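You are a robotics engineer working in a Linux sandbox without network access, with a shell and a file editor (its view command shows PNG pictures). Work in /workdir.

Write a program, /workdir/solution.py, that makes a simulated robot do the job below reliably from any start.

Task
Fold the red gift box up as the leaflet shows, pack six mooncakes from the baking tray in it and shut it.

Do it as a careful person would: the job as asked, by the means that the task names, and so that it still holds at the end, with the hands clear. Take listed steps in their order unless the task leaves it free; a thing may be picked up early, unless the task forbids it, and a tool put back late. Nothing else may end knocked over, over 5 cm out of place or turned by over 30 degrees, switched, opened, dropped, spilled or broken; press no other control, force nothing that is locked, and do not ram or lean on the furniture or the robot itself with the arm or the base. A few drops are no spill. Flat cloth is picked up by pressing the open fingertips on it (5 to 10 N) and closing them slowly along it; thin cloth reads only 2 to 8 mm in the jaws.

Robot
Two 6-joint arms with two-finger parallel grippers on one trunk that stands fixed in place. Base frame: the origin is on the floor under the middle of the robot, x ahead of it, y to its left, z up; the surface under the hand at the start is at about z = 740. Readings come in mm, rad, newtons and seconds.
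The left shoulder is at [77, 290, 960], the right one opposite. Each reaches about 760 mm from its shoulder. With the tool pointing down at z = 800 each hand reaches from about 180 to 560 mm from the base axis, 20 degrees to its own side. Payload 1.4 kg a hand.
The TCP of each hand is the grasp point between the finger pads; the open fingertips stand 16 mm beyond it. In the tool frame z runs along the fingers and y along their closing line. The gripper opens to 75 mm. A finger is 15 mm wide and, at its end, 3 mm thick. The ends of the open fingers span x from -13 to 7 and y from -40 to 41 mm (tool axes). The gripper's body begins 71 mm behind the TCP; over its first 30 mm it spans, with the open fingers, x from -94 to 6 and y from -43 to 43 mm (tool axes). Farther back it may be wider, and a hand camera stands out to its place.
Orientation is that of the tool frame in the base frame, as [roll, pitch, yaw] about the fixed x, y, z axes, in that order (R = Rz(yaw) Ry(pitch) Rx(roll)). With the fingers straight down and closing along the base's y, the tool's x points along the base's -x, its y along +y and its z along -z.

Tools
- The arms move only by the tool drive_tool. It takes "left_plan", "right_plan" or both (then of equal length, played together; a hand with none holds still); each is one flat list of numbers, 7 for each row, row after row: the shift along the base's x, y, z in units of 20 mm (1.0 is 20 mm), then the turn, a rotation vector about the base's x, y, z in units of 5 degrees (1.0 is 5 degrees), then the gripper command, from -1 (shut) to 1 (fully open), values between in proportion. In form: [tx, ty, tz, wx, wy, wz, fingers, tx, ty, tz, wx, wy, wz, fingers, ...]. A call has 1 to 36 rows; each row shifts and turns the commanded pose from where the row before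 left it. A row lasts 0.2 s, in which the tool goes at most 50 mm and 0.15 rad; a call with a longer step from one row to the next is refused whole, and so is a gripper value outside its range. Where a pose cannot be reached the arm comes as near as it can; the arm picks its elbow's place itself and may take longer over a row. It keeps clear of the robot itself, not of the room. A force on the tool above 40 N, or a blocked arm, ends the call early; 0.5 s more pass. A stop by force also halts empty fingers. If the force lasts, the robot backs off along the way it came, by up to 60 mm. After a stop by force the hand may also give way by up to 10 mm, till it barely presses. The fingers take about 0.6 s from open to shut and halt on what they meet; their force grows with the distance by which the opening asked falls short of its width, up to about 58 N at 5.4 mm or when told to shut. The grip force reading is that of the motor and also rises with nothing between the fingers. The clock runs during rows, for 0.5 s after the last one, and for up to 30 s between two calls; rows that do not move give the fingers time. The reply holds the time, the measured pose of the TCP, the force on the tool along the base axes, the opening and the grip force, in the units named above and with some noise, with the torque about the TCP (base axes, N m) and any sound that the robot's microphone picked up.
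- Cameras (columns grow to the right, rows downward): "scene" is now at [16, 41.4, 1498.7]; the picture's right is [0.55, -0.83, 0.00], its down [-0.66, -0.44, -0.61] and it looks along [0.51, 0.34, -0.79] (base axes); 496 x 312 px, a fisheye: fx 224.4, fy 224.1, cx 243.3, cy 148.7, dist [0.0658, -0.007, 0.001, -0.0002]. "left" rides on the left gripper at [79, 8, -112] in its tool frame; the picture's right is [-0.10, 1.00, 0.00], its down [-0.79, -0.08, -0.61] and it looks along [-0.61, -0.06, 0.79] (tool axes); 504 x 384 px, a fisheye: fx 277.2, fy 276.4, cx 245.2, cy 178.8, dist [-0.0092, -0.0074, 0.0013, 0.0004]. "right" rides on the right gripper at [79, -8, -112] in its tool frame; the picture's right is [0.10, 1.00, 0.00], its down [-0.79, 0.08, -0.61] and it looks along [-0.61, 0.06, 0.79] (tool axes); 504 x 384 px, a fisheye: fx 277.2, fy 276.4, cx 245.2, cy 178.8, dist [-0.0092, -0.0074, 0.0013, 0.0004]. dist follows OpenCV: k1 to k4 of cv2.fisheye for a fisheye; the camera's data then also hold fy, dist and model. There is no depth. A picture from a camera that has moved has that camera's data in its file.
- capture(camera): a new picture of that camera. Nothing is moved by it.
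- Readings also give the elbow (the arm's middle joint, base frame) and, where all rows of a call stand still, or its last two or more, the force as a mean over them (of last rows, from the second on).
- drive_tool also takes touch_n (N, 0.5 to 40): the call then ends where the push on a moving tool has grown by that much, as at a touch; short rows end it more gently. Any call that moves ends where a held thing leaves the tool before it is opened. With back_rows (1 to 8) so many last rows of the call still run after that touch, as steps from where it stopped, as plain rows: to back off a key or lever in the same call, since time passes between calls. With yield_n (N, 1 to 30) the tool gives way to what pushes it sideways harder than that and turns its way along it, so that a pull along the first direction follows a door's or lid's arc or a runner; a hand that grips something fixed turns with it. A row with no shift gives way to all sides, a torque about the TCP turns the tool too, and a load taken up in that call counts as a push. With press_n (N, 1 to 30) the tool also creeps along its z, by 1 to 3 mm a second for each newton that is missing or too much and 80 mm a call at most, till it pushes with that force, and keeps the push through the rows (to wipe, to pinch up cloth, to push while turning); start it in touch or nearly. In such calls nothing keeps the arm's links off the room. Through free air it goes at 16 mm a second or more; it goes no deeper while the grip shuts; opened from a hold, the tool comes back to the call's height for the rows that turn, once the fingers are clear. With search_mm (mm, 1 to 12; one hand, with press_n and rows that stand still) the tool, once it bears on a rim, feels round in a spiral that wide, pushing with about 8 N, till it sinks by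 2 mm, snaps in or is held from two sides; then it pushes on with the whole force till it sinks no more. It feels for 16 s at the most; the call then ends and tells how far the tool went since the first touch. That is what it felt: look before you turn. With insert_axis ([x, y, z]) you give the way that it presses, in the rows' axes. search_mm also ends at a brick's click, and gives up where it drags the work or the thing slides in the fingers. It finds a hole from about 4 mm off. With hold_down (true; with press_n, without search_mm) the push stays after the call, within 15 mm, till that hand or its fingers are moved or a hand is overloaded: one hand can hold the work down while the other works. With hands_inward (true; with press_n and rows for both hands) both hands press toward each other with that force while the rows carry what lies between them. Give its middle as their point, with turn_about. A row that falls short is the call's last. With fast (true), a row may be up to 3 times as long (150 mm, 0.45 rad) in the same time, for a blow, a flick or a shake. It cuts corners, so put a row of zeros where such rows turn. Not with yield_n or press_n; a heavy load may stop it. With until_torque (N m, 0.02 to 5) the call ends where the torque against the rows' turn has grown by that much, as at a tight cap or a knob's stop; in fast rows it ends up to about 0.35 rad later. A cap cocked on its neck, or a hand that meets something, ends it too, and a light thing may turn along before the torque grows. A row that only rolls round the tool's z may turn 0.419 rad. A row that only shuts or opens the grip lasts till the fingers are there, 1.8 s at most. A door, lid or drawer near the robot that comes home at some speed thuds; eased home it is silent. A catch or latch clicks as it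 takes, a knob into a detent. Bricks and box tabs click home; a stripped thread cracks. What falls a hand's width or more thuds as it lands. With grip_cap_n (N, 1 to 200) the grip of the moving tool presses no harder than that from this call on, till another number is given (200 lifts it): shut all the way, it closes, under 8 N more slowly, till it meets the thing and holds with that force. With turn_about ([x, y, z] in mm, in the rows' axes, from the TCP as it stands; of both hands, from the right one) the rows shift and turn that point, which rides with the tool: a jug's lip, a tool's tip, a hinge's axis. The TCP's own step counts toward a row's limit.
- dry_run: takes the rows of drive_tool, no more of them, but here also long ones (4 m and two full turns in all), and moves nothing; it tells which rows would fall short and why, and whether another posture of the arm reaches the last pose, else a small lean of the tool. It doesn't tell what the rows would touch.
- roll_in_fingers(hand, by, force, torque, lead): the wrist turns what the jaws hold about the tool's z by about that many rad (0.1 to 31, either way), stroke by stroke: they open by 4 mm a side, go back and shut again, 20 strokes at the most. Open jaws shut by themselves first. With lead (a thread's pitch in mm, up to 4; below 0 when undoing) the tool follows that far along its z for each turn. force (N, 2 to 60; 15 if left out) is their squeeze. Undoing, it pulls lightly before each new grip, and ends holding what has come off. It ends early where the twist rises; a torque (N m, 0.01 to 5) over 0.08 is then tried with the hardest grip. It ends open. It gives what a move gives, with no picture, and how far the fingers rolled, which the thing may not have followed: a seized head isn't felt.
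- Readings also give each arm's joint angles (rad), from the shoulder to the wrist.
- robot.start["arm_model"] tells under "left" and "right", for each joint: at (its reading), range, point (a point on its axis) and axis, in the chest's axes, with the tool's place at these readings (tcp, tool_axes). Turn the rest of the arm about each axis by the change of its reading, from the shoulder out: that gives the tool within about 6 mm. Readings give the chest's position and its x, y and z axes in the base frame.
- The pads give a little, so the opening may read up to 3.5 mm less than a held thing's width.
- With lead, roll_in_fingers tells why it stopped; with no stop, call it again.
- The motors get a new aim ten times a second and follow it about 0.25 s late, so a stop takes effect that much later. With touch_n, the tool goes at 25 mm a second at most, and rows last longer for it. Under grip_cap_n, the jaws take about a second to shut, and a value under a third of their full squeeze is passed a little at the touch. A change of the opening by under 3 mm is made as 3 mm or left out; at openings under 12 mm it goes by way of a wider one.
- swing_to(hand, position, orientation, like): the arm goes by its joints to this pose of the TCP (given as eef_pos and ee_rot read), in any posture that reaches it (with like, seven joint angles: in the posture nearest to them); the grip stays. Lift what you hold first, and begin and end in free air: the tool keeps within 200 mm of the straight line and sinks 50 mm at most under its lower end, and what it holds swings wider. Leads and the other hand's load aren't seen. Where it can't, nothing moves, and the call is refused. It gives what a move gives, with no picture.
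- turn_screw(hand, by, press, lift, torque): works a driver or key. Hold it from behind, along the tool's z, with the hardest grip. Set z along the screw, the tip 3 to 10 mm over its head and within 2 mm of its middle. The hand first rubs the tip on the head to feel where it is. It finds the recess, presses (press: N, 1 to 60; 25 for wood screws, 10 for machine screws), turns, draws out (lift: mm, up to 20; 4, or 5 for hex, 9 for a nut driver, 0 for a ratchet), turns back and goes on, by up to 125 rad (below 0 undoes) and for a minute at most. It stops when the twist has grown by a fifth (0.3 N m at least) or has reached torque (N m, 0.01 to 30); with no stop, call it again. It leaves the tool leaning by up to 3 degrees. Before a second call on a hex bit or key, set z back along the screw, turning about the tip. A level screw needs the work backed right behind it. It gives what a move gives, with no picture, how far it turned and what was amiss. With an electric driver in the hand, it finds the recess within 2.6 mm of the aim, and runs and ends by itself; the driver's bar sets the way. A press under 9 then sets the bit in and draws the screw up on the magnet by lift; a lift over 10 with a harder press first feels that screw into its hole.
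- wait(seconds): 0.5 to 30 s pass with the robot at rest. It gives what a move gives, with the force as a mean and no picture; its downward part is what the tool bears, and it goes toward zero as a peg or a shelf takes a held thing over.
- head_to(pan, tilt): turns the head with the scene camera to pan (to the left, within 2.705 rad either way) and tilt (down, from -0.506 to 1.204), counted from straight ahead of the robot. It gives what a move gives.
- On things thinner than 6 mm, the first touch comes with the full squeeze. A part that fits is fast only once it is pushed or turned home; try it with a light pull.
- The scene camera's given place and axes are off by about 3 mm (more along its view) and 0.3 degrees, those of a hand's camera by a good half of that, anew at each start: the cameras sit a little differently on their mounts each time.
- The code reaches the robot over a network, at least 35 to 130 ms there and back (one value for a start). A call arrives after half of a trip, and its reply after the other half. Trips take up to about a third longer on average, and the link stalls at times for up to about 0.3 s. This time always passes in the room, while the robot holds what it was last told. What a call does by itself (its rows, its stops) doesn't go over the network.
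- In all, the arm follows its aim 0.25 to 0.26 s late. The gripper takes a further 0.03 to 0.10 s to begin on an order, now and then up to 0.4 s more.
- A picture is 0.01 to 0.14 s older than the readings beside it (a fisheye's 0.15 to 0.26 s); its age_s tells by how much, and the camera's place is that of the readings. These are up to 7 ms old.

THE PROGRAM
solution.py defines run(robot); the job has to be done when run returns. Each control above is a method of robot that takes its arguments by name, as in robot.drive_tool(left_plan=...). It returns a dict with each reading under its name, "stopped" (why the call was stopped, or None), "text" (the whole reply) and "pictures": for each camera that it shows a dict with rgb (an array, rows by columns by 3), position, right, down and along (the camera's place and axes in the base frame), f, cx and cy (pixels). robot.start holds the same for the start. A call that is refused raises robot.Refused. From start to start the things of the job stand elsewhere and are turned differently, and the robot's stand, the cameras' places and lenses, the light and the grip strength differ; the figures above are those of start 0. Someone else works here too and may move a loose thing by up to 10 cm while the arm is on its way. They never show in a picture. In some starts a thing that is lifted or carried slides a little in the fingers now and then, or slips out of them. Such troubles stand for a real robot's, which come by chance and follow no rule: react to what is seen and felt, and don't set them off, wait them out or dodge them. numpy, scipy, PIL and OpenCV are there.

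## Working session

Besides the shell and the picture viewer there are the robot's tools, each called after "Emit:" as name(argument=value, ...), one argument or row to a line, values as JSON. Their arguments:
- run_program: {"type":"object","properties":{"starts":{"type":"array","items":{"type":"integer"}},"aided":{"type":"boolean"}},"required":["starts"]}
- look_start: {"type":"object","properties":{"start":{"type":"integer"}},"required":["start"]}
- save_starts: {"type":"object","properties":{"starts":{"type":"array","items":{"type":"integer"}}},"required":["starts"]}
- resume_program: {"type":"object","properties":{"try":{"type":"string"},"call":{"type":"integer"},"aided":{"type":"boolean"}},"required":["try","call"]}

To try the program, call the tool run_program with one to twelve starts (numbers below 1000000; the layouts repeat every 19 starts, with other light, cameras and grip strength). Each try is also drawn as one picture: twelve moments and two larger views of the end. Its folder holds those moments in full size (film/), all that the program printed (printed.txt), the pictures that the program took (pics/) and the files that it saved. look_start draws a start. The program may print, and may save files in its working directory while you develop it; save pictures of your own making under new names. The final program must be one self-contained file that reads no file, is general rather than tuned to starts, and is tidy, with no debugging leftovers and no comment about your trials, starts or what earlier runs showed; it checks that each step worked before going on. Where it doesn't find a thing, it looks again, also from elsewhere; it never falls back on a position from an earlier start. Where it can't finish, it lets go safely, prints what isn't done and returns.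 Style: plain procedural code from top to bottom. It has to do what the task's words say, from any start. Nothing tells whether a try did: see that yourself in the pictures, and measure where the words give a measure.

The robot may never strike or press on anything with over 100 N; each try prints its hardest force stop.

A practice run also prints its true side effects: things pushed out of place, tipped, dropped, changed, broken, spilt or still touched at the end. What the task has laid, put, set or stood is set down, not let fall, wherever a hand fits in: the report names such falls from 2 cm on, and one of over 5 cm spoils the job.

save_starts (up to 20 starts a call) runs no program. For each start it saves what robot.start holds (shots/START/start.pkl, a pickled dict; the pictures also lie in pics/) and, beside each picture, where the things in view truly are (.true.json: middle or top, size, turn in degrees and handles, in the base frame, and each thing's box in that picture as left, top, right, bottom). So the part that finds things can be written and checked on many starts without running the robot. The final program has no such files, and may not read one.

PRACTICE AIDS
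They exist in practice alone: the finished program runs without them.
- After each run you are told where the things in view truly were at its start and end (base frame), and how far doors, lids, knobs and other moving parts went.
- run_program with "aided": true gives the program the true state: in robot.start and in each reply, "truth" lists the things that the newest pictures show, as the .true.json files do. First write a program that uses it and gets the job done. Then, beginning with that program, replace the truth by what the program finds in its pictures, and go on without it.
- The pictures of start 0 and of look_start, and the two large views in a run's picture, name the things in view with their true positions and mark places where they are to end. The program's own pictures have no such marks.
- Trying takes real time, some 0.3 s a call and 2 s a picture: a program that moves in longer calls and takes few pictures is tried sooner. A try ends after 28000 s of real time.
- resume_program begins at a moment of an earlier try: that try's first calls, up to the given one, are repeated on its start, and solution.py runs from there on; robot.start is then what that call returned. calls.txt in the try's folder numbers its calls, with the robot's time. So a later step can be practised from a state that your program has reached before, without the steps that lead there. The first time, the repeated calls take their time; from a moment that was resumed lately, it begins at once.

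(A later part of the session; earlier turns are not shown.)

```bash
cd /workdir/src; cat p1_base.py p2_belief.py
```

```text
"""Fold the red gift box, pack six mooncakes from the tray in it and shut it.

Lengths are in mm.  The box frame has its origin on the table under the middle of the box's
floor, u (x) toward the lid, v (y) to the left and z up.  Poses are 4 x 4 matrices.
"""
from collections import Counter
from contextlib import suppress
from functools import partial
from itertools import repeat
from types import SimpleNamespace

import cv2
import numpy as np
from scipy.ndimage import gaussian_filter, map_coordinates
from scipy.spatial.distance import cdist
from scipy.spatial.transform import Rotation

HANDS = ("left", "right")
TABLE = 740.0
X, Y, Z = np.eye(3)
CUBE = np.array([(x, y, z) for x in (-1, 1) for y in (-1, 1) for z in (-1, 1)])


class Failed(Exception):
    """A step did not work out and cannot be repaired."""


class Interrupted(Exception):
    """A stroke cannot go on as planned, but may be tried anew."""


# ---------------------------------------------------------------- geometry

def unit(v):
    v = np.asarray(v, float)
    return v / (np.linalg.norm(v, axis=-1, keepdims=True) + 1e-12)


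def turn(axis, degrees):
    """Rotation matrix about a unit axis."""
    x, y, z = axis
    k = np.array([[0, -z, y], [z, 0, -x], [-y, x, 0]])
    a = np.radians(degrees)
    return np.eye(3) + np.sin(a) * k + (1 - np.cos(a)) * k @ k


def from_rotvec(w):
    """Rotation matrix of a rotation vector given in degrees."""
    return turn(unit(w), np.linalg.norm(w))


def to_rotvec(rot):
    """Rotation vector of a matrix, in degrees."""
    s = np.array([rot[2, 1] - rot[1, 2], rot[0, 2] - rot[2, 0], rot[1, 0] - rot[0, 1]]) / 2
    c = (np.trace(rot) - 1) / 2
    if c < -0.9:
        return Rotation.from_matrix(rot).as_rotvec(degrees=True)
    return unit(s) * np.degrees(np.arctan2(np.linalg.norm(s), c))


def pose(rot=np.eye(3), place=(0, 0, 0)):
    t = np.eye(4)
    t[:3, :3], t[:3, 3] = rot, place
    return t


def inverse(t):
    return pose(t[:3, :3].T, -t[:3, :3].T @ t[:3, 3])


def carry(t, points):
    return np.asarray(points, float) @ t[:3, :3].T + t[:3, 3]


def about(point, axis, degrees):
    """The motion that turns about the line through a point."""
    rot = turn(axis, degrees)
    return pose(rot, point - rot @ point)


def shifted(t, by):
    return pose(t[:3, :3], t[:3, 3] + by)


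def nudged(t, step):
    """Shift a pose by step[:3] and turn it about its own origin by step[3:]."""
    return pose(from_rotvec(step[3:]) @ t[:3, :3], t[:3, 3] + step[:3])


def difference(a, b):
    """The step that nudges pose b into pose a."""
    return np.r_[a[:3, 3] - b[:3, 3], to_rotvec(a[:3, :3] @ b[:3, :3].T)]


# ---------------------------------------------------------------- the arms

JOINTS = [0, 1, 3, 4, 5, 6]
TIP = 16.0
DOWN = np.diag([-1.0, 1.0, -1.0])
SHOULDER, UPPER_ARM, FOREARM, CRANK, WRIST, HAND, HAND_SIDE = 20.0, 264.0, 245.0, 60.0, 74.0, 166.3, 44.0


def arm_from(hand, model, chest):
    """An arm with all its joints at zero: a point and the axis of each joint, and the tool's pose."""
    s = 1 if hand == "left" else -1
    base = np.array([*model["point"][0][:2], model["point"][1][2]]) + chest
    links = [0 * X, SHOULDER * X, UPPER_ARM * Z, FOREARM * Z - CRANK * X, WRIST * Z, 0 * X]
    points = base + np.cumsum(links, 0)
    return SimpleNamespace(side=s, base=base, range=np.degrees(model["range"])[JOINTS], points=points,
                           axes=np.array([-s * Z, Y, Y, Y, -s * X, Y]),
                           tool=pose(turn(X, 90 * s), points[5] + (HAND_SIDE, -s * HAND, 0)))


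def chain(arm, q):
    """Tool pose, and a point and the axis of each joint, at joint angles q (degrees)."""
    rot, shift = np.eye(3), np.zeros(3)
    points, axes = np.empty((6, 3)), np.empty((6, 3))
    for i in range(6):
        points[i], axes[i] = rot @ arm.points[i] + shift, rot @ arm.axes[i]
        rot = rot @ turn(arm.axes[i], q[i])
        shift = points[i] - rot @ arm.points[i]
    return pose(rot, shift) @ arm.tool, points, axes


def joints_for(arm, tool):
    """Joint angles for a tool pose or an array of them.  They may lie outside the joints' ranges."""
    x, z = tool[..., :3, 0], tool[..., :3, 2]
    wrist = tool[..., :3, 3] - HAND * z - HAND_SIDE * x - arm.base
    out = unit(wrist * (1, 1, 0))
    pitch = np.arctan2((z * out).sum(-1), z[..., 2]) % (2 * np.pi)
    swing = np.arccos(np.clip(-arm.side * (z * np.cross(Z, out)).sum(-1), -1, 1))
    up = np.cos(pitch)[..., None] * out - np.sin(pitch)[..., None] * Z
    roll = np.arctan2(-arm.side * (np.cross(up, x) * z).sum(-1), (up * x).sum(-1))
    ahead, high = (wrist * out).sum(-1) - SHOULDER - WRIST * np.sin(pitch), wrist[..., 2] - WRIST * np.cos(pitch)
    fore = np.hypot(FOREARM, CRANK)
    c = (ahead ** 2 + high ** 2 - UPPER_ARM ** 2 - fore ** 2) / (2 * UPPER_ARM * fore)
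    bend = np.arccos(np.clip(c, -1, 1)) - np.maximum(c - 1, 0)
    shoulder = np.arctan2(ahead, high) - np.arctan2(fore * np.sin(bend), UPPER_ARM + fore * np.cos(bend))
    elbow = bend + np.arctan2(CRANK, FOREARM)
    pan = -arm.side * np.arctan2(out[..., 1], out[..., 0])
    return np.degrees(np.stack([pan, shoulder, elbow, pitch - shoulder - elbow, swing, roll], -1))


def slack(arm, q):
    """By how many degrees the joints stay off their stops, and the elbow off a stretched arm."""
    low = np.maximum(arm.range[:, 0], (-180, -180, 25, -180, 10, -180))
    high = np.minimum(arm.range[:, 1], (180, 180, 180, 180, 170, 180))
    return np.minimum(q - low, high - q).min(-1)


def weight_on_joints(tool, points, axes):
    """Rough torque of the arm's own weight about each joint, N m."""
    centres = [(points[1] + points[2]) / 2, (points[2] + points[3]) / 2, points[4], (points[5] + tool[:3, 3]) / 2]
    torque = np.zeros(6)
    for centre, mass, last in zip(centres, (1.4, 1.0, 0.8, 0.8), (2, 3, 4, 6)):
        arm = centre - points[:last]
        torque[:last] -= 9.81e-3 * mass * (axes[:last, 0] * arm[:, 1] - axes[:last, 1] * arm[:, 0])
    return torque


# What an arm's readings hide: joint offsets, sag, play, an offset of the tool, an offset of the
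# whole arm, the seat of the camera, and a remainder that changes from pose to pose.
OFFSET, SAG, PLAY, TOOL, STAND, SEAT, REST = (slice(6 * i, 6 * i + 6) for i in range(7))
ARM_SPREAD = np.r_[1.2, 1, 1.5, 2, 1.2, 2,  0, 0.06, 0.12, 0.5, 0.5, 0.5,  [0.08] * 6,  3, 3, 4, 0.3, 0.3, 0.8,
                   3, 3, 3, 0.3, 0.5, 0.3,  1.5, 1.5, 1.5, 0.2, 0.2, 0.2,  0.7, 0.7, 0.5, 0.12, 0.12, 0.12]
ARM_USUAL = np.zeros(42)
ARM_USUAL[SAG] = 0, 0.06, 0.05, 0.5, 0.6, 0.6


def true_tool(arm, q, read, sense, hidden):
    """Where the tool really is when it reads so, its joints having last turned in this sense."""
    tool, points, axes = chain(arm, q)
    bent = chain(arm, q + hidden[OFFSET] + hidden[SAG] * weight_on_joints(tool, points, axes) + hidden[PLAY] * sense)[0]
    real = nudged(read, difference(bent, tool)) @ nudged(np.eye(4), hidden[TOOL])
    middle = np.array([350, 130, TABLE])
    real = shifted(nudged(np.eye(4), hidden[STAND]) @ shifted(real, -middle), middle)
    return nudged(real, hidden[REST])


def gripper_parts(gap):
    """Convex pieces of the gripper in the tool frame: two fingers in two pieces each, body, wrist, camera."""
    def slab(x0, x1, y0, y1, z):
        return [(x, y, z) for x in (x0, x1) for y in (y0, y1)]
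    parts = []
    for s in (1, -1):
        y = s * gap / 2
        knuckle = slab(-28, 6, y, y + s * 7, -13)
        parts.append(slab(-6, 6, y, y + s * 2, TIP) + knuckle)
        parts.append(knuckle + slab(-62, 6, y, y + s * 22, -50) + slab(-94, 6, y, y + s * 23, -70))
    parts.append(slab(-94, 6, -43, 43, -62) + slab(-94, 6, -43, 43, -95))
    parts.append(slab(-78, -10, -34, 34, -95) + slab(-78, -10, -34, 34, -200))
    parts.append(slab(64, 98, -22, 22, -100) + slab(64, 98, -22, 22, -135) + slab(-15, -10, -6, 6, -130))
    return [np.array(p, float) for p in parts]


# ---------------------------------------------------------------- the box

CARD = 3.0


def both_ways(half):
    return half + [(u, -v) for u, v in half[::-1]]


def blank_panels():
    """Each panel of the flat blank: its parent, a point and the axis of its crease, its outline."""
    panels = {
        "floor": (None, (0, 0), Y, both_ways([(-76.5, 101.5), (76.5, 101.5)])),
        "front": ("floor", (-76.5, 0), Y, both_ways([(-125.5, 103), (-76.5, 103)])),
        "top": ("front", (-125.5, 0), Y, both_ways([(-132.4, 99), (-125.5, 99)])),
        "inner": ("top", (-132.4, 0), Y, both_ways([(-179, 38.5), (-182, 39.5), (-182, 71), (-179, 73), (-179, 96.3), (-132.4, 99)])),
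        "back": ("floor", (76.5, 0), -Y, both_ways([(76.5, 102), (125.7, 102)])),
        "lid": ("back", (125.7, 0), -Y, both_ways([(125.7, 97), (270, 97)])),
        "flap": ("lid", (270, 0), -Y, both_ways([(270, 91.8), (311, 81)])),
    }
    for name, s in (("left", 1), ("right", -1)):
        sided = {
            "side": ("floor", (0, 101.5), s * X, [(-73.3, 101.5), (-73.3, 151.2), (73.3, 151.2), (73.3, 101.5)]),
            "front ear": (name + " side", (-73.3, 127), Y, [(-73.3, 105), (-132.3, 105), (-132.3, 139.5), (-110, 149.2), (-73.3, 149.2)]),
            "back ear": (name + " side", (73.3, 127), -Y, [(73.3, 105), (73.3, 149.2), (108, 149.2), (130.4, 139.5), (130.4, 105)]),
            "wing": ("lid", (198, 97), s * X, [(132.5, 97), (133.5, 102), (139.4, 110.7), (147.5, 120.2), (162, 130.4),
                                               (178.7, 138.6), (247.4, 138.6), (263.5, 97)]),
        }
        for part, (parent, (u, v), axis, outline) in sided.items():
            panels[f"{name} {part}"] = (parent, (u, s * v), axis, [(a, s * b) for a, b in outline][::s])
    return {name: SimpleNamespace(parent=parent, pivot=np.array([*pivot, CARD / 2]), axis=axis, outline=np.array(outline, float))
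            for name, (parent, pivot, axis, outline) in panels.items()}


PANELS = blank_panels()
CREASES = list(PANELS)[1:]


def with_children(crease):
    return [crease] + [name for child, p in PANELS.items() if p.parent == crease for name in with_children(child)]


def panel_poses(angles):
    """For each panel, the motion from the flat blank to its place, with creases bent by these angles."""
    poses = {"floor": np.eye(4)}
    for name in CREASES:
        p = PANELS[name]
        poses[name] = poses[p.parent] @ about(p.pivot, p.axis, angles.get(name, 0.0))
    return poses


# ---------------------------------------------------------------- what the program knows

# One Gaussian belief holds the box's pose, its creases, the seat of the head's camera and what
# each arm's readings hide.  Every picture refines it.
BOX, BENDS, HEAD = slice(0, 6), slice(6, 20), slice(20, 26)
ARMS = {"left": slice(26, 68), "right": slice(68, 110)}
SHAPE = ["x", "y", "z", "roll", "pitch", "yaw", *CREASES]
S = SimpleNamespace()
FLEX = 0.09


def begin(robot):
    S.robot, S.now = robot, robot.start
    S.arm = {h: arm_from(h, robot.start["arm_model"][h], np.array(robot.start["chest position"])) for h in HANDS}
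    S.aim = {h: read_pose(h) for h in HANDS}
    S.gap = {h: S.now[h + "_finger_gap"] for h in HANDS}
    S.sense = {h: np.zeros(6) for h in HANDS}
    S.goal = {h: None for h in HANDS}
    S.blocks, S.things, S.cakes, S.packed, S.clicks, S.setbacks = {}, {}, {}, [], 0, 0
    S.unseen, S.finished, S.tries, S.guesses, S.gaze = {}, set(), Counter(), [], None
    S.mean = np.r_[350, 150, TABLE, np.zeros(23), ARM_USUAL, ARM_USUAL]
    S.cov = np.diag(np.r_[100, 100, 0.05, 0.01, 0.01, 45, [0.3] * 14, 2.5, 2.5, 4, 0.3, 0.3, 0.3, ARM_SPREAD, ARM_SPREAD] ** 2)


def read_pose(hand):
    return pose(Rotation.from_euler("xyz", S.now[hand + "_ee_rot"]).as_matrix(), S.now[hand + "_eef_pos"])


def read_joints(hand):
    return joints_for(S.arm[hand], read_pose(hand))


def tool_pose(hand):
    """The true pose of the tool.  Under load the links flex by a share of what the joints give."""
    arm, q = S.arm[hand], read_joints(hand)
    strain = joints_for(arm, S.aim[hand]) - q
    strain -= np.clip(strain, -1, 1)
    flexed = nudged(read_pose(hand), difference(chain(arm, q - FLEX * strain)[0], chain(arm, q)[0]))
    return true_tool(arm, q, flexed, S.sense[hand], S.mean[ARMS[hand]])


def box_pose(values=None):
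    x, y, z, roll, pitch, yaw = S.mean[BOX] if values is None else values
    return pose(turn(Z, yaw) @ from_rotvec([roll, pitch, 0]), (x, y, z))


def bends():
    return dict(zip(CREASES, S.mean[BENDS]))


def box_place():
    """The box's x, y and yaw."""
    return S.mean[[0, 1, 5]]


def expect(changes, spread):
    """Replace some entries of the belief by fresh guesses."""
    for name, value in changes.items():
        index = SHAPE.index(name)
        S.cov[index, :] = S.cov[:, index] = 0
        S.mean[index], S.cov[index, index] = value, (spread / 2 if name == "yaw" else spread) ** 2


def shape_with(changes):
    """The box's pose and creases as believed, but for these changes."""
    return np.array([changes.get(name, value) for name, value in zip(SHAPE, S.mean)])


def doubt(name, by):
    """Grow less sure of one entry of the belief, up to a limit."""
    index = SHAPE.index(name)
    S.cov[index, index] += np.clip(64 - S.cov[index, index], 0, by ** 2)


def box_may_have_moved(by):
    for name, spread in (("x", by), ("y", by), ("yaw", by / 2.5)):
        doubt(name, spread)


def ask(control, **options):
    """Call one of the robot's controls, and listen for the clicks of the box's tabs."""
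    try:
        reply = getattr(S.robot, control)(**options)
    except S.robot.Refused as refusal:
        raise Interrupted(f"the robot refuses: {refusal}")
    S.clicks += str(reply.get("heard")).count("click")
    S.calls += 1; S.last = reply if 'truth' in reply else S.last  #D
    if reply.get("heard"): log('HEARD', S.calls, reply["heard"])  #D
    return reply


def act(control, **options):
    """Make the robot move or wait, and note its readings.  The remainder of an arm's error fades as the arm moves."""
    before = {h: read_joints(h) for h in HANDS}
    S.now = ask(control, **options)
    for h in HANDS:
        moved = read_joints(h) - before[h]
        S.sense[h] = np.clip(S.sense[h] + moved / 0.3, -1, 1)
        keep = np.exp(-np.linalg.norm(moved) / 40)
        rest = np.arange(110)[ARMS[h]][REST]
        S.mean[rest] *= keep
        S.cov[rest, :] *= keep
        S.cov[:, rest] *= keep
        S.cov[rest, rest] += (1 - keep ** 2) * ARM_SPREAD[REST] ** 2


def learn(error, spread):
    """Update the belief by one measurement: error() tells how far the belief is off it."""
    mean, now = S.mean, error()
    slope = np.zeros(len(mean))
    for i, step in enumerate(0.05 * np.eye(len(mean))):
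        S.mean = mean + step
        slope[i] = (error() - now) / 0.05
    gain = S.cov @ slope / (slope @ S.cov @ slope + spread ** 2)
    S.mean, S.cov = mean - gain * now, S.cov - np.outer(gain, slope @ S.cov)


def fingertips(hand):
    """The true corners of both fingers' ends."""
    half = S.now[hand + "_finger_gap"] / 2
    return carry(tool_pose(hand), [(x, s * y, TIP) for x in (-6, 6) for s in (1, -1) for y in (half, half + 2)])


def tip_in_box(hand):
    """Where the middle between the fingers' ends is, in the box frame."""
    return carry(inverse(box_pose()) @ tool_pose(hand), TIP * Z)


def rests_on(hand, level):
    """Learn from a hand whose lowest fingertip bears on something this high above the table."""
    learn(lambda: fingertips(hand)[:, 2].min() - TABLE - level, 0.8)
```

```bash
cd /workdir/src; cat p3_move.py p4_vision.py
```

```text
# ---------------------------------------------------------------- moving

LAG = np.array([0.22, 0.72, 0.55, 0.6, 0.58, 0.45])      # degrees that friction holds each joint back
GIVE = np.array([0.72, 0.72, 0.72, 5.7, 5.7, 5.7])      # degrees that each joint yields per N m


def step_to(tool, gap=None, push=(0, 0, 0), speed=110, angles=None, then=None, cost=0, guessed=False, held=0):
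    """A waypoint: true tool pose, opening, force to press with there (N), speed on the way (mm/s), the creases that
    have changed by then, a function of the hand to call on arrival, how ill the pose suits its purpose, and whether
    the force is only a guess at what it takes to get there."""
    return SimpleNamespace(tool=tool, gap=gap, push=np.array(push, float), speed=speed, angles=angles or {}, then=then,
                           cost=cost, guessed=guessed, width=max(gap or 0, held))


def joints_to_reach(hand, tool):
    """The joint readings at which the tool truly has this pose."""
    arm, hidden = S.arm[hand], S.mean[ARMS[hand]]
    q = joints_for(arm, tool)
    for _ in range(2):
        read = chain(arm, q)[0]
        q = joints_for(arm, nudged(tool, difference(read, true_tool(arm, q, read, S.sense[hand], hidden))))
    return q


def aim_for(hand, q, sense, push):
    """The pose to command so that the soft arm comes to rest at q, pressing with this force."""
    arm = S.arm[hand]
    tool, points, axes = chain(arm, q)
    torque = np.cross(axes, carry(tool, TIP * Z) - points) @ push / 1000
    return within_range(arm, q + LAG * sense + (1 + FLEX) * GIVE * torque)


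def within_range(arm, q):
    return chain(arm, np.clip(q, np.maximum(arm.range[:, 0] + 1.2, (-180, -180, 17, -180, -180, -180)), arm.range[:, 1] - 1.2))[0]


def rows_through(hand, waypoints, counts):
    """Commanded poses and openings, one for each row, along the waypoints."""
    last = S.goal[hand] or step_to(tool_pose(hand))
    q, sense, gap, rows = read_joints(hand), S.sense[hand].copy(), S.gap[hand], []
    for point, count in zip(waypoints, counts):
        step, gap_end = difference(point.tool, last.tool), gap if point.gap is None else point.gap
        for t in np.arange(1, count + 1) / count:
            before, q = q, joints_to_reach(hand, nudged(last.tool, t * step))
            sense = np.clip(sense + (q - before) / 0.15, -1, 1)
            rows.append((aim_for(hand, q, sense, last.push + t * (point.push - last.push)), gap + t * (gap_end - gap)))
        last, gap = point, gap_end
    return rows


def send(rows, **options):
    """Play rows of commanded poses and openings, given for one hand or both."""
    steps = {}
    for hand, sequence in rows.items():
        poses = [S.aim[hand]] + [aim for aim, _ in sequence]
        steps[hand] = [difference(b, a) for a, b in zip(poses, poses[1:])]
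    plans = {hand: [] for hand in rows}
    for i in range(len(next(iter(rows.values())))):
        pieces = int(max(max(np.linalg.norm(s[i][:3]) / 48, np.linalg.norm(s[i][3:]) / 8.3) for s in steps.values())) + 1
        for hand in rows:
            opening = np.clip(rows[hand][i][1] / 37.5 - 1, -1, 1)
            plans[hand] += [[*(steps[hand][i][:3] / 20 / pieces), *(steps[hand][i][3:] / 5 / pieces), opening]] * pieces
    for first in range(0, len(next(iter(plans.values()))), 36):
        act("drive_tool", **{h + "_plan": np.ravel(p[first:first + 36]).tolist() for h, p in plans.items()}, **options)
        reply = S.now
        if reply["stopped"] or "out of reach" in reply["text"]:
            for hand in HANDS if reply["stopped"] else rows:
                S.aim[hand], S.goal[hand] = read_pose(hand), None
                S.gap[hand] = S.gap[hand] if reply[hand + "_grip_force"] > 2 else reply[hand + "_finger_gap"]
            trace("drive", reply, rows)  #D
            return False
    for hand, sequence in rows.items():
        S.aim[hand], S.gap[hand] = sequence[-1]
    trace("drive", reply, rows)  #D
    return True


def move(paths, **options):
    """Take one hand or both through their waypoints, in step with each other."""
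    counts = []
    for i in range(len(next(iter(paths.values())))):
        need = 1
        for hand, path in paths.items():
            last = path[i - 1] if i else S.goal[hand] or step_to(tool_pose(hand))
            step = difference(path[i].tool, last.tool)
            gap = next((p.gap for p in path[:i][::-1] if p.gap is not None), S.gap[hand])
            squeeze = 0 if path[i].gap is None else abs(path[i].gap - gap)
            far = max(np.linalg.norm(step[:3]), 3.2 * np.linalg.norm(step[3:]), squeeze, 2 * np.linalg.norm(path[i].push - last.push))
            need = max(need, int(np.ceil(far / (0.2 * path[i].speed))))
        counts.append(need)
    rows = {hand: rows_through(hand, path, counts) for hand, path in paths.items()}
    for hand, path in paths.items():
        S.goal[hand] = path[-1]
    return send(rows, **options)


def allowed(hand, path):
    """Ask the robot whether it would play a path, with the other arm where it is."""
    aims = [S.aim[hand]] + [aim for aim, _ in rows_through(hand, path, [1] * len(path))][:36]
    rows = [[*(difference(b, a) / (20, 20, 20, 5, 5, 5)), -1] for a, b in zip(aims, aims[1:])]
    text = ask("dry_run", **{hand + "_plan": np.ravel(rows).tolist()})["text"]
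    if "fall short" in text: log('DRY', text[:200])  #D
    return "fall short" not in text


def go(hand, *waypoints, **options):
    return move({hand: list(waypoints)}, **options)


def push_on(hand, point):
    """Go to a waypoint with nothing in the fingers.  Card that slips off them ends a call; then both hands take up
    their push again."""
    goals = {each: [S.goal[each]] for each in HANDS if S.goal[each]}
    arrived = go(hand, point)
    for _ in range(3):
        if not arrived and "left the tool" in (S.now["stopped"] or ""):
            arrived = move({**goals, hand: [point]})
    return arrived


def tip_error(hand, point):
    return carry(tool_pose(hand), TIP * Z) - carry(point.tool, TIP * Z)


def got_there(hand):
    """Whether the hand has reached its waypoint, rather than landed on something."""
    return bool(np.linalg.norm(tip_error(hand, S.goal[hand])) < 11)


def settle(hand, tolerance=1.0, tries=4):
    """In free air: creep joint by joint until the tool is where it was sent."""
    arm, goal = S.arm[hand], S.goal[hand]
    for _ in range(tries):
        if np.linalg.norm(tip_error(hand, goal)) < tolerance:
            return
        q = read_joints(hand)
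        aimed = joints_for(arm, S.aim[hand])
        error = joints_to_reach(hand, goal.tool) - q
        lead = aimed - q
        against = np.maximum(0.7 * LAG - lead * np.sign(error), 0)
        ahead = aimed + np.where(np.abs(error) > 0.06, error + against * np.sign(error), 0)
        send({hand: [(within_range(arm, ahead), S.gap[hand])] * 2})

# ---------------------------------------------------------------- seeing

def project(view, points):
    """Pixels of base-frame points in a fisheye picture."""
    q = (np.asarray(points, float) - view.pose[:3, 3]) @ view.pose[:3, :3]
    r = np.hypot(q[..., 0], q[..., 1]) + 1e-9
    a = np.arctan2(r, q[..., 2])
    d = a * np.polyval([*view.dist[::-1], 1], np.minimum(a, 1.6) ** 2) / r
    return view.centre + view.focal * q[..., :2] * d[..., None]


def rays(view, pixels):
    p = (np.asarray(pixels, float) - view.centre) / view.focal
    d = np.linalg.norm(p, axis=-1) + 1e-9
    a = d
    for _ in range(8):
        a = d / np.polyval([*view.dist[::-1], 1], a ** 2)
    return np.concatenate([p * (np.sin(a) / d)[..., None], np.cos(a)[..., None]], -1) @ view.pose[:3, :3].T


def on_level(view, pixels, z):
    r = rays(view, pixels)
    return view.pose[:3, 3] + r * ((z - view.pose[2, 3]) / np.minimum(r[..., 2], -1e-3))[..., None]


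def camera_pose(view, mean):
    """Where the camera truly stood, under these values of the belief."""
    if view.name == "scene":
        return view.given @ nudged(np.eye(4), mean[HEAD])
    hidden = mean[ARMS[view.name]]
    tool = true_tool(S.arm[view.name], view.q, view.read, view.sense, hidden)
    return tool @ inverse(view.read) @ view.given @ nudged(np.eye(4), hidden[SEAT])


def fill_hull(mask, view, corners):
    """Mark in a mask what a convex body covers."""
    t = np.linspace(0, 1, 5)[:, None, None, None]
    points = (corners[:, None] * t + corners[None] * (1 - t)).reshape(-1, 3)
    points = points[unit(points - view.pose[:3, 3]) @ view.pose[:3, 2] > 0.1]
    if len(points) > 3:
        cv2.fillConvexPoly(mask, cv2.convexHull(project(view, points).round().astype(np.int32)), 1)


def robot_mask(view):
    """The pixels that the robot itself may cover, and the lens's black corners."""
    mask = np.zeros(view.rgb.shape[:2], np.uint8)
    for hand in HANDS:
        tool, parts = tool_pose(hand), gripper_parts(S.now[hand + "_finger_gap"])
        for part in parts[:-1] if hand == view.name else parts:
            fill_hull(mask, view, carry(tool, part))
        if hand != view.name:
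            links = arm_spheres(hand, tool[None], 0)[0, len(HAND_RADII):]
            for a, b in zip(links, links[1:]):
                fill_hull(mask, view, np.vstack([a + 34 * CUBE, b + 34 * CUBE]))
    if view.name == "scene":
        for y in range(-350, 400, 100):
            fill_hull(mask, view, CUBE * (90, 50, 14) + (89, y, 848))
    black = (cv2.blur(view.rgb.max(2), (3, 3)) < 10).astype(np.uint8)
    return cv2.dilate(mask | black, np.ones((5, 5) if view.name == "scene" else (9, 9), np.uint8)) > 0


def take_picture(name):
    """A picture with its camera's pose and the robot's mask."""
    reply = ask("capture", camera=name)
    shot = reply["pictures"][name]
    axes = Rotation.from_matrix(np.transpose([shot["right"], shot["down"], shot["along"]])).as_matrix()
    view = SimpleNamespace(name=name, rgb=np.asarray(shot["rgb"]), given=pose(axes, shot["position"]), dist=shot["dist"],
                           focal=np.array([shot["f"], shot["fy"]]), centre=np.array([shot["cx"], shot["cy"]]))
    if name != "scene":
        view.q, view.read, view.sense = read_joints(name), read_pose(name), S.sense[name].copy()
    view.pose = camera_pose(view, S.mean)
    view.hidden = robot_mask(view)
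    trace("picture", reply, view)  #D
    return with_colours(view)


def with_colours(view):
    """Add maps of the red card and of its cut edges, which show as thin tan lines."""
    view.smooth = gaussian_filter(view.rgb.astype(np.float32), (0.6, 0.6, 0))
    r, g, b = np.moveaxis(view.smooth, 2, 0)
    view.red = (r - g > 0.38 * r) & (r - g > 12) & (g - b < 0.5 * (r - g))
    view.warm = r - b > 0.25 * r + 2
    tan = np.clip(gaussian_filter(60 + 500 * (g - b) / (r + 20), 0.8), 0, 255)
    near_card = cv2.dilate(view.red.view(np.uint8), np.ones((9, 9), np.uint8))
    view.lines = (tan - cv2.medianBlur(tan.astype(np.uint8), 19)) * near_card
    view.near_line = cv2.dilate(view.lines, np.ones((7, 7), np.uint8)) > LINE
    return view


def edge_samples():
    """Points round each panel of the flat blank: panel, place, outward direction, and whether the card is cut there."""
    samples, outlines = [], [panel.outline.astype(np.float32) for panel in PANELS.values()]
    for index, outline in enumerate(outlines):
        for a, b in zip(outline, np.roll(outline, -1, 0)):
            length, along = np.linalg.norm(b - a), unit(b - a)
            for s in np.linspace(3, length - 3, int(length / 5)) if length > 8 else ():
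                place, out = a + s * along, along[::-1] * (-1, 1)
                samples.append((index, *place, *out, all(cv2.pointPolygonTest(each, tuple(place + out), False) < 0 for each in outlines)))
    samples = np.array(samples)
    return samples[:, 0].astype(int), samples[:, 1:3], samples[:, 3:5], samples[:, 5] > 0


EDGE_PANEL, EDGE_PLACE, EDGE_OUT, EDGE_CUT = edge_samples()
PANEL_LOW, PANEL_HIGH = (np.array([pick(panel.outline, 0) for panel in PANELS.values()]) for pick in (np.min, np.max))
LINE = 11      # the contrast from which a tan line counts


def placed_panels(box, angles):
    """The pose of each panel in the base frame, as one array."""
    return box_pose(box) @ np.array(list(panel_poses(dict(zip(CREASES, angles))).values()))


def box_silhouette(view, panels):
    """The box as it would look: for each pixel (at twice the resolution) whether card covers it."""
    mask = np.zeros(np.multiply(view.rgb.shape[:2], 2), np.uint8)
    t = np.linspace(0, 1, 8, endpoint=False)[None, :, None]
    for place, panel in zip(panels, PANELS.values()):
        rim = (panel.outline[:, None] * (1 - t) + np.roll(panel.outline, -1, 0)[:, None] * t).reshape(-1, 2)
        for z in (0, CARD / 2, CARD):
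            pixels = project(view, carry(place, np.c_[rim, np.full(len(rim), z)]))
            cv2.fillPoly(mask, [np.round(32 * pixels + 8).astype(np.int32)], 1, shift=4)
    return mask


def at_pixels(image, pixels, order=0, outside=0):
    return map_coordinates(image, [pixels[..., 1], pixels[..., 0]], order=order, cval=outside)


def on_panels(places, local):
    """Points given each in its own panel's frame, in the base frame."""
    return np.einsum("nij,nj->ni", places[:, :3, :3], local) + places[:, :3, 3]


def in_sight(view, panels, points):
    """Whether no panel stands between the camera and each point."""
    eye, ends = (np.einsum("kji,...kj->...ki", panels[:, :3, :3], p[..., None, :] - panels[:, :3, 3]) for p in (view.pose[:3, 3], points))
    way = unit(eye - ends)
    far = (CARD / 2 - ends[..., 2]) / (way[..., 2] + 1e-9)
    crossing = ends[..., :2] + far[..., None] * way[..., :2]
    return ~((far > 4) & (crossing > PANEL_LOW - 1).all(-1) & (crossing < PANEL_HIGH + 1).all(-1)).any(1)


def edge_points(view, panels, card=None):
    """The edge samples that show in this view, as the box's outline or as a tan line: panel, place in it, pixel,
    outward normal, and whether it is a line."""
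    places, card = panels[EDGE_PANEL], box_silhouette(view, panels) if card is None else card

    def point(flat, z):
        return on_panels(places, np.c_[flat, np.broadcast_to(z, len(flat))])
    middle, outward = point(EDGE_PLACE, CARD / 2), point(EDGE_PLACE + EDGE_OUT, CARD / 2)
    centre, along = (project(view, p) for p in (middle, point(EDGE_PLACE + EDGE_OUT[:, ::-1] * (1, -1), CARD / 2)))
    normal = unit((along - centre)[:, ::-1] * (1, -1))
    normal *= np.sign(((project(view, outward) - centre) * normal).sum(1))[:, None]
    half_width = ((project(view, point(EDGE_PLACE, CARD)) - centre) * normal).sum(1)
    line = EDGE_CUT & (np.abs(half_width) > 0.9) & (((outward - middle) * (view.pose[:3, 3] - middle)).sum(1) > 0)
    z = np.where(line, CARD / 2, np.where(half_width > 0, CARD, 0))
    pixels = project(view, point(EDGE_PLACE, z))
    clear, outline = np.linalg.norm(along - centre, axis=1) > 0.08, True
    for s, covered in ((-1.5, 1), (1.5, 0), (3.5, 0)):
        outline &= at_pixels(card, 2 * (pixels + s * normal) + 0.5, outside=2) == covered
< truncated lines 306-328 >
...:, None] * normals[:, None]
    r, g, b = (at_pixels(view.smooth[..., i], line, 1, np.nan) for i in range(3))
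    red, hidden = r - g, at_pixels(view.hidden.view(np.uint8), line, outside=1) > 0
    share = red / (r + 8)
    ends = (share[:, :-10] > 0.36) & (g - b < 0.5 * red)[:, :-10] & (red[:, 10:] < 0.45 * red[:, :-10]) & (share[:, 10:] < 0.27)
    ends &= ~hidden[:, 10:] & ~hidden[:, :-10] & (np.abs(s[5:-5]) <= reach[:, None])
    score = np.where(ends, np.nan_to_num(red[:, 4:-6] - red[:, 6:-4]) / (1 + (s[5:-5] / reach[:, None]) ** 2), 0)
    best = score.argmax(1)
    window = red[np.arange(len(best))[:, None], best[:, None] + np.arange(11)]
    inside = (window - window[:, -1:]) / (window[:, :1] - window[:, -1:] + 1e-6)
    offset = s[best] - 0.25 + 0.5 * np.clip(inside, -0.2, 1.2).sum(1)
    return np.nan_to_num(offset), (score.max(1) > 0) & np.isfinite(offset)


def fit_box(view):
    """Fit camera pose, box pose and creases to the box's outline in a picture, starting from the belief."""
    view.pose = start = camera_pose(view, S.mean)
    link = np.zeros((26, 110))
    link[6:, :20] = np.eye(20)
    for i in np.arange(110)[HEAD if view.name == "scene" else ARMS[view.name]]:
        link[:6, i] = difference(camera_pose(view, S.mean + 0.1 * np.eye(110)[i]), start) / 0.1
    prior = link @ S.cov @ link.T + 1e-6 * np.eye(26)
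    firm, spread, y = np.linalg.inv(prior), prior, np.zeros(26)

    def place(y):
        view.pose = nudged(start, y[:6])
        return placed_panels(S.mean[BOX] + y[6:12], S.mean[BENDS] + y[12:])
    for shrink in (1, 0.7, 0.5, 0.35, 0.2, 0.1, 0, 0):
        panel, local, pixels, normals, line = edge_points(view, place(y))
        if len(panel) < 12:
            view.pose = start
            return None
        jac = np.empty((len(panel), 26))
        for i in range(26):
            moved = project(view, on_panels(place(y + 0.05 * np.eye(26)[i])[panel], local))
            jac[:, i] = ((moved - pixels) * normals).sum(1) / 0.05
        unsure = np.sqrt(np.einsum("ni,ij,nj->n", jac, spread + shrink ** 2 * prior, jac))
        reach = np.clip(2.5 * unsure, 2.5, 40)
        offset, found = np.where(line, find_lines(view, pixels, normals, reach), find_edges(view, pixels, normals, reach))
        step = np.zeros(26)
        for scale in (1, 0.5, 0.25, 0.15):
            weight = found / (1 + ((offset - jac @ step) / np.maximum(scale * reach, 0.5)) ** 2) ** 2
            information = (jac.T * weight) @ jac
            spread = np.linalg.inv(firm + information)
            step = spread @ (jac.T @ (weight * offset) - firm @ y)
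        y = y + step
    place(y)
    agree = (found > 0) & (np.abs(offset - jac @ step) < 1.2 + 0.6 * line)
    return SimpleNamespace(y=y, gain=S.cov @ link.T @ firm, shrink=prior - spread, agree=agree, panel=panel,
                           pixels=pixels, line=line, surprise=y @ firm @ y)


def accept(fit):
    S.mean = S.mean + fit.gain @ fit.y
    S.cov = S.cov - fit.gain @ fit.shrink @ fit.gain.T
    S.cov = (S.cov + S.cov.T) / 2


def finger_rims(gap):
    """Points on the outline of both fingers as their own camera sees it (tool frame), and the way along it."""
    rims = []
    for s in (1, -1):
        corners = np.array([(6, 22, -50), (6, 7, -13), (6, 1.7, TIP), (6, 0, TIP), (-6, 0, TIP), (-28, 0, -13)])
        corners = (corners + (0, gap / 2, 0)) * (1, s, 1)
        for i, count in ((0, 6), (1, 12), (4, 12)):
            a, b = corners[i], corners[i + 1]
            rims += [(a + t * (b - a), s * unit(b - a)) for t in np.linspace(0.15, 0.85, count)]
    return np.array(rims)[:, 0], np.array(rims)[:, 1]


def fit_fingers(view):
    """Learn how the camera sits on its hand from the fingers' outline against the red card."""
    index = np.arange(110)[ARMS[view.name]][SEAT]
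    points, along = finger_rims(S.now[view.name + "_finger_gap"])
    prior, y, mount = S.cov[np.ix_(index, index)], np.zeros(6), inverse(view.read) @ view.given

    def pixels(y, points):
        lens = SimpleNamespace(**{**vars(view), "pose": mount @ nudged(np.eye(4), S.mean[index] + y)})
        return project(lens, points)
    bare = SimpleNamespace(smooth=view.smooth, hidden=np.zeros_like(view.hidden))
    for reach in (9, 5, 2.5):
        here = pixels(y, points)
        inward = unit((pixels(y, points + along) - here)[:, ::-1] * (1, -1))
        offset, found = find_edges(bare, here, inward, np.full(len(here), reach))
        jac = np.transpose([((pixels(y + 0.05 * e, points) - here) * inward).sum(1) / 0.05 for e in np.eye(6)])
        weight = found / (1 + (2 * offset / reach) ** 2) ** 2
        spread = np.linalg.inv(np.linalg.inv(prior) + (jac.T * weight) @ jac)
        y = y + spread @ (jac.T @ (weight * offset) - np.linalg.solve(prior, y))
    if found.sum() > 15:
        accept(SimpleNamespace(y=y, gain=S.cov[:, index] @ np.linalg.inv(prior), shrink=prior - spread))


def search_box(view):
    """Roughly where on the table the box is, with its creases as believed, by the red area it covers."""
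    small = view.red[::2, ::2].astype(np.float32) - 0.5
    small[view.hidden[::2, ::2]] = 0
    points = []
    for place, panel in zip(panel_poses(bends()).values(), PANELS.values()):
        low, high = panel.outline.min(0), panel.outline.max(0)
        grid = np.mgrid[low[0] + 4:high[0]:16, low[1] + 4:high[1]:16].reshape(2, -1).T
        grid = grid[[cv2.pointPolygonTest(panel.outline.astype(np.float32), tuple(p), False) > 0 for p in grid]]
        points.append(carry(place, np.c_[grid, np.zeros(len(grid))]))
    points = np.vstack(points)
    best = (-np.inf, None)
    places = np.mgrid[150:640:12, -150:480:12].reshape(2, -1).T
    for yaw in range(-60, 110, 5):
        cloud = points @ turn(Z, yaw).T + TABLE * Z
        score = at_pixels(small, project(view, cloud[None] + np.c_[places, 0 * places[:, 0]][:, None]) / 2).sum(1)
        best = max(best, (score.max(), (*places[score.argmax()], yaw)))
    return dict(zip(("x", "y", "yaw"), best[1]))


def misfit(view, shape):
    """How much tells against the box having this pose and these creases, in square mm: card where there is none,
    red where no card is, and tan lines that are missing."""
    panels = placed_panels(shape[BOX], shape[BENDS])
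    card = box_silhouette(view, panels)
    *_, pixels, _, line = edge_points(view, panels, card)
    card = cv2.blur(25 * card, (5, 5))[::2, ::2]
    wrong = np.count_nonzero(np.where(card == 25, ~view.warm, (card == 0) & view.red) & ~view.hidden)
    lines = np.where(at_pixels(view.near_line.view(np.uint8), pixels[line]), -1, 1).sum()
    return wrong * (np.linalg.norm(view.given[:3, 3] - view.subject) / view.focal[0]) ** 2 + 25 * lines


def suppose(view, belief, changes):
    """What becomes of a belief with these guesses put in and the box fitted anew, and how well it suits the picture."""
    S.mean, S.cov = belief.mean.copy(), belief.cov.copy()
    expect(changes, 8)
    fit = fit_box(view)
    if fit:
        accept(fit)
    view.pose = camera_pose(view, S.mean)
    return SimpleNamespace(mean=S.mean, cov=S.cov, misfit=misfit(view, S.mean), agreement=fit.agree.mean() if fit else 0, fit=fit)


def sightings(fit, panels):
    """For the edge samples of these panels, whether each was found where the fit has it."""
    return fit.agree[np.isin(fit.panel, [list(PANELS).index(name) for name in panels])]


def other_angles(view, fit):
    """For panels whose edges are not where they are believed, the two best changes of a single crease."""
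    astray = [name for name in CREASES if 3 * np.count_nonzero(~sightings(fit, [name])) > max(len(sightings(fit, [name])), 8)]
    now, options = bends(), []
    for name in {*astray, *(PANELS[name].parent for name in astray)} - {"floor"}:
        angles = np.arange(-20 if "ear" in name else 0, 121, 5)
        options.append(min((misfit(view, shape_with({name: angle})) + 2 * abs(angle - now[name]), name, angle) for angle in angles))
    return [{name: angle} for _, name, angle in sorted(options) if abs(angle - now[name]) > 2][:2]


def to_be_seen(changes):
    """Note for changed creases how many of their edge samples must yet be seen."""
    S.unseen.update({name: 8 for name in CREASES if name in changes and PANELS[name].parent not in changes})


FRONT_SPRUNG = [{"front": 52, "top": top, "inner": inner} for top, inner in ((0, 0), (50, 5), (50, 55))]


def recognise(view):
    """Find the box in a picture and learn from it, though it may have been moved, have sprung open or be in another of
    the guessed states.  Returns the share of its edges that was found."""
    S.view, view.subject, prior = view, S.mean[:3], SimpleNamespace(mean=S.mean, cov=S.cov)
    guesses = S.guesses + FRONT_SPRUNG * int(bends()["front"] > 18 and S.clicks < 2)
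    best, changes = suppose(view, prior, {}), {}
    for _ in range(5):
        if not best.fit or best.agreement > 0.985:
            break
        S.mean, view.pose = best.mean, camera_pose(view, best.mean)
        options = [guess for guess in guesses if guess and not guess.keys() & changes.keys()]
        options += [search_box(view)] if view.name == "scene" and best.agreement < 0.8 and "x" not in changes else []
        options += other_angles(view, best.fit) if best.agreement > 0.45 else []
        trials = [(suppose(view, prior, {**changes, **option}), option) for option in options]
        trial, option = min(trials, key=lambda pair: pair[0].misfit, default=(best, {}))
        if option: log('   alt', round(best.misfit), round(best.agreement, 2), '->', round(trial.misfit), round(trial.agreement, 2), {k: round(v) for k, v in option.items()})  #D
        if trial.misfit > best.misfit - 150:
            break
        best, changes = trial, {**changes, **option}
    S.mean, S.cov = prior.mean, prior.cov
    if best.agreement > 0.65:
        S.mean, S.cov = best.mean, best.cov
        to_be_seen(changes)
        for name in S.unseen:
            found = sightings(best.fit, with_children(name))
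            S.unseen[name] -= (2 * found.sum() - len(found)) / (4 if view.name == "scene" else 1)
        S.unseen = {name: min(count, 8) for name, count in S.unseen.items() if count > 0}
    view.pose = camera_pose(view, S.mean)
    trace("seen", best.fit, view)  #D
    return best.agreement if best.fit else 0.8


def look(name):
    view = take_picture(name)
    if name != "scene" and S.now[name + "_finger_gap"] > 70:
        fit_fingers(view)
    return recognise(view)


CAKES, CAKE_WIDTH, CAKE_HEIGHT = 6, 49.0, 25.0
AROUND = np.array([turn(Z, a)[0] for a in range(0, 360, 15)])


def cake_scores(view, orange, feet):
    """How well the orange pixels show the outline of a cake that stands on each of these points."""
    ring = feet[:, None] + 24 * AROUND
    far = ((ring - view.pose[:3, 3]) * AROUND).sum(-1) > 0
    inner, outer, top = (at_pixels(orange, project(view, feet[:, None] + radius * AROUND + height * Z), 1, np.nan)
                         for radius, height in ((19, CAKE_HEIGHT * far[..., None]), (28, CAKE_HEIGHT * far[..., None]), (12, CAKE_HEIGHT)))
    edge = inner * (1 - outer)
    seen = np.isfinite(edge).sum(1)
    return np.where(seen > 14, np.nansum(edge, 1) / (seen + 1) * np.nan_to_num(top, nan=0.8).mean(1) ** 2, 0)


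def find_cakes(view):
    """The points on which mooncakes stand."""
    r, g, b = np.moveaxis(view.smooth, 2, 0)
    hue = (g - b) / (r - b + 1e-3)
    warm = (r - b > 0.4 * r + 4) & (hue > 0.24)
    yellow = cv2.blur((warm & (hue > 0.63)).astype(np.float32), (7, 7)) > 0.5
    orange = np.where(view.hidden, np.nan, warm).astype(np.float32)
    feet = np.mgrid[130:800:5, -450:550:5, TABLE + 3.5:TABLE + 4].reshape(3, -1).T
    feet = feet[at_pixels(orange * ~yellow, project(view, feet + CAKE_HEIGHT * Z)) == 1]
    scores, cakes = cake_scores(view, orange, feet), []
    while len(feet) and scores.max() > 0.4:
        near = feet[scores.argmax()] + np.mgrid[-7:8, -7:8, 0:1].reshape(3, -1).T
        weights = cake_scores(view, orange, near)
        cakes.append(np.average(near, 0, np.maximum(weights - 0.85 * weights.max(), 0)))
        scores[np.linalg.norm(feet - cakes[-1], axis=1) < 42] = 0
    return cakes


def leaflet_place(across, up):
    """A point of the leaflet, which leans back on its foot, in the frame of that foot."""
    return np.array([across, 0.45 * up - 96, 0.89 * up])


DRAWINGS = [(w, h) for w in (-150, -50, 50, 150) for h in (142, 230)] + [(-102, 48), (102, 48)]
INKED = [leaflet_place(w + a, h + b) for w, h in DRAWINGS for a, b in ((-20, -6), (20, 6), (0, 14), (0, -14))]
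PLAIN = ([leaflet_place(w, h) for w in range(-200, 201, 50) for h in (98, 186, 280)]
         + [leaflet_place(w, h) for w in range(-200, 201, 100) for h in (120, 165, 210, 255)]
         + [leaflet_place(w, h) for w in (-185, -20, 20, 185) for h in (25, 65)])


def find_leaflet(views):
    """The pose of the leaflet's foot, found by its ten red drawings, or None."""
    inks = []
    for view in views:
        red = (view.smooth[..., 0] - view.smooth[..., 1]) / (view.smooth[..., 0] + 8)
        box = cv2.dilate(box_silhouette(view, placed_panels(S.mean[BOX], S.mean[BENDS]))[::2, ::2], np.ones((15, 15), np.uint8))
        inks.append(np.where(view.hidden | (box > 0), np.nan, np.clip((red - np.median(red) - 0.08) / 0.1, 0, 1)))

    def best_of(places, yaw):
        score = 0
        for view, ink in zip(views, inks):
            inked, plain = (at_pixels(ink, project(view, points @ turn(Z, yaw).T + places[:, None]), outside=np.nan) for points in (INKED, PLAIN))
            score = score + np.nansum(2 * inked - 1, 1) - np.nansum(plain, 1)
        return score.max(), yaw, tuple(places[score.argmax()])
    anywhere, around = np.mgrid[100:900:14, 300:900:14, TABLE:TABLE + 1].reshape(3, -1).T, np.mgrid[-15:16:3, -15:16:3, 0:1].reshape(3, -1).T
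    rough = sorted(best_of(anywhere, yaw) for yaw in range(-120, -15, 6))[-4:]
    score, yaw, place = max(best_of(place + around, yaw + more) for _, yaw, place in rough for more in (-3, -1, 1, 3))
    log('leaflet', round(score, 2), np.array(place[:2]), yaw)  #D
    return pose(turn(Z, yaw), place) if score > 10 else None


def note_leaflet(foot):
    board = foot @ pose(turn(X, -27), leaflet_place(0, 150)) @ pose(place=10 * Y)
    S.things["leaflet"], S.things["leaflet's foot"] = block(board, (440, 40, 320)), block(foot, (440, 210, 8))


def note_tray(cakes):
    """The tray lies under the two rows of cakes."""
    middle = np.mean(cakes, 0)
    along = np.linalg.svd(np.subtract(cakes, middle))[2][0]
    S.things["tray"] = block(pose(np.column_stack([along, np.cross(Z, along), Z]), middle + 2.5 * Z), (270, 190, 12))


def note_cakes(cakes):
    """Keep the cakes that are not packed, given by name and foot, among the things on the table."""
    S.things = {name: thing for name, thing in S.things.items() if name not in S.cakes}
    S.cakes = dict(cakes)
    S.things.update({name: cake_block(foot, CAKE_WIDTH) for name, foot in S.cakes.items()})
```

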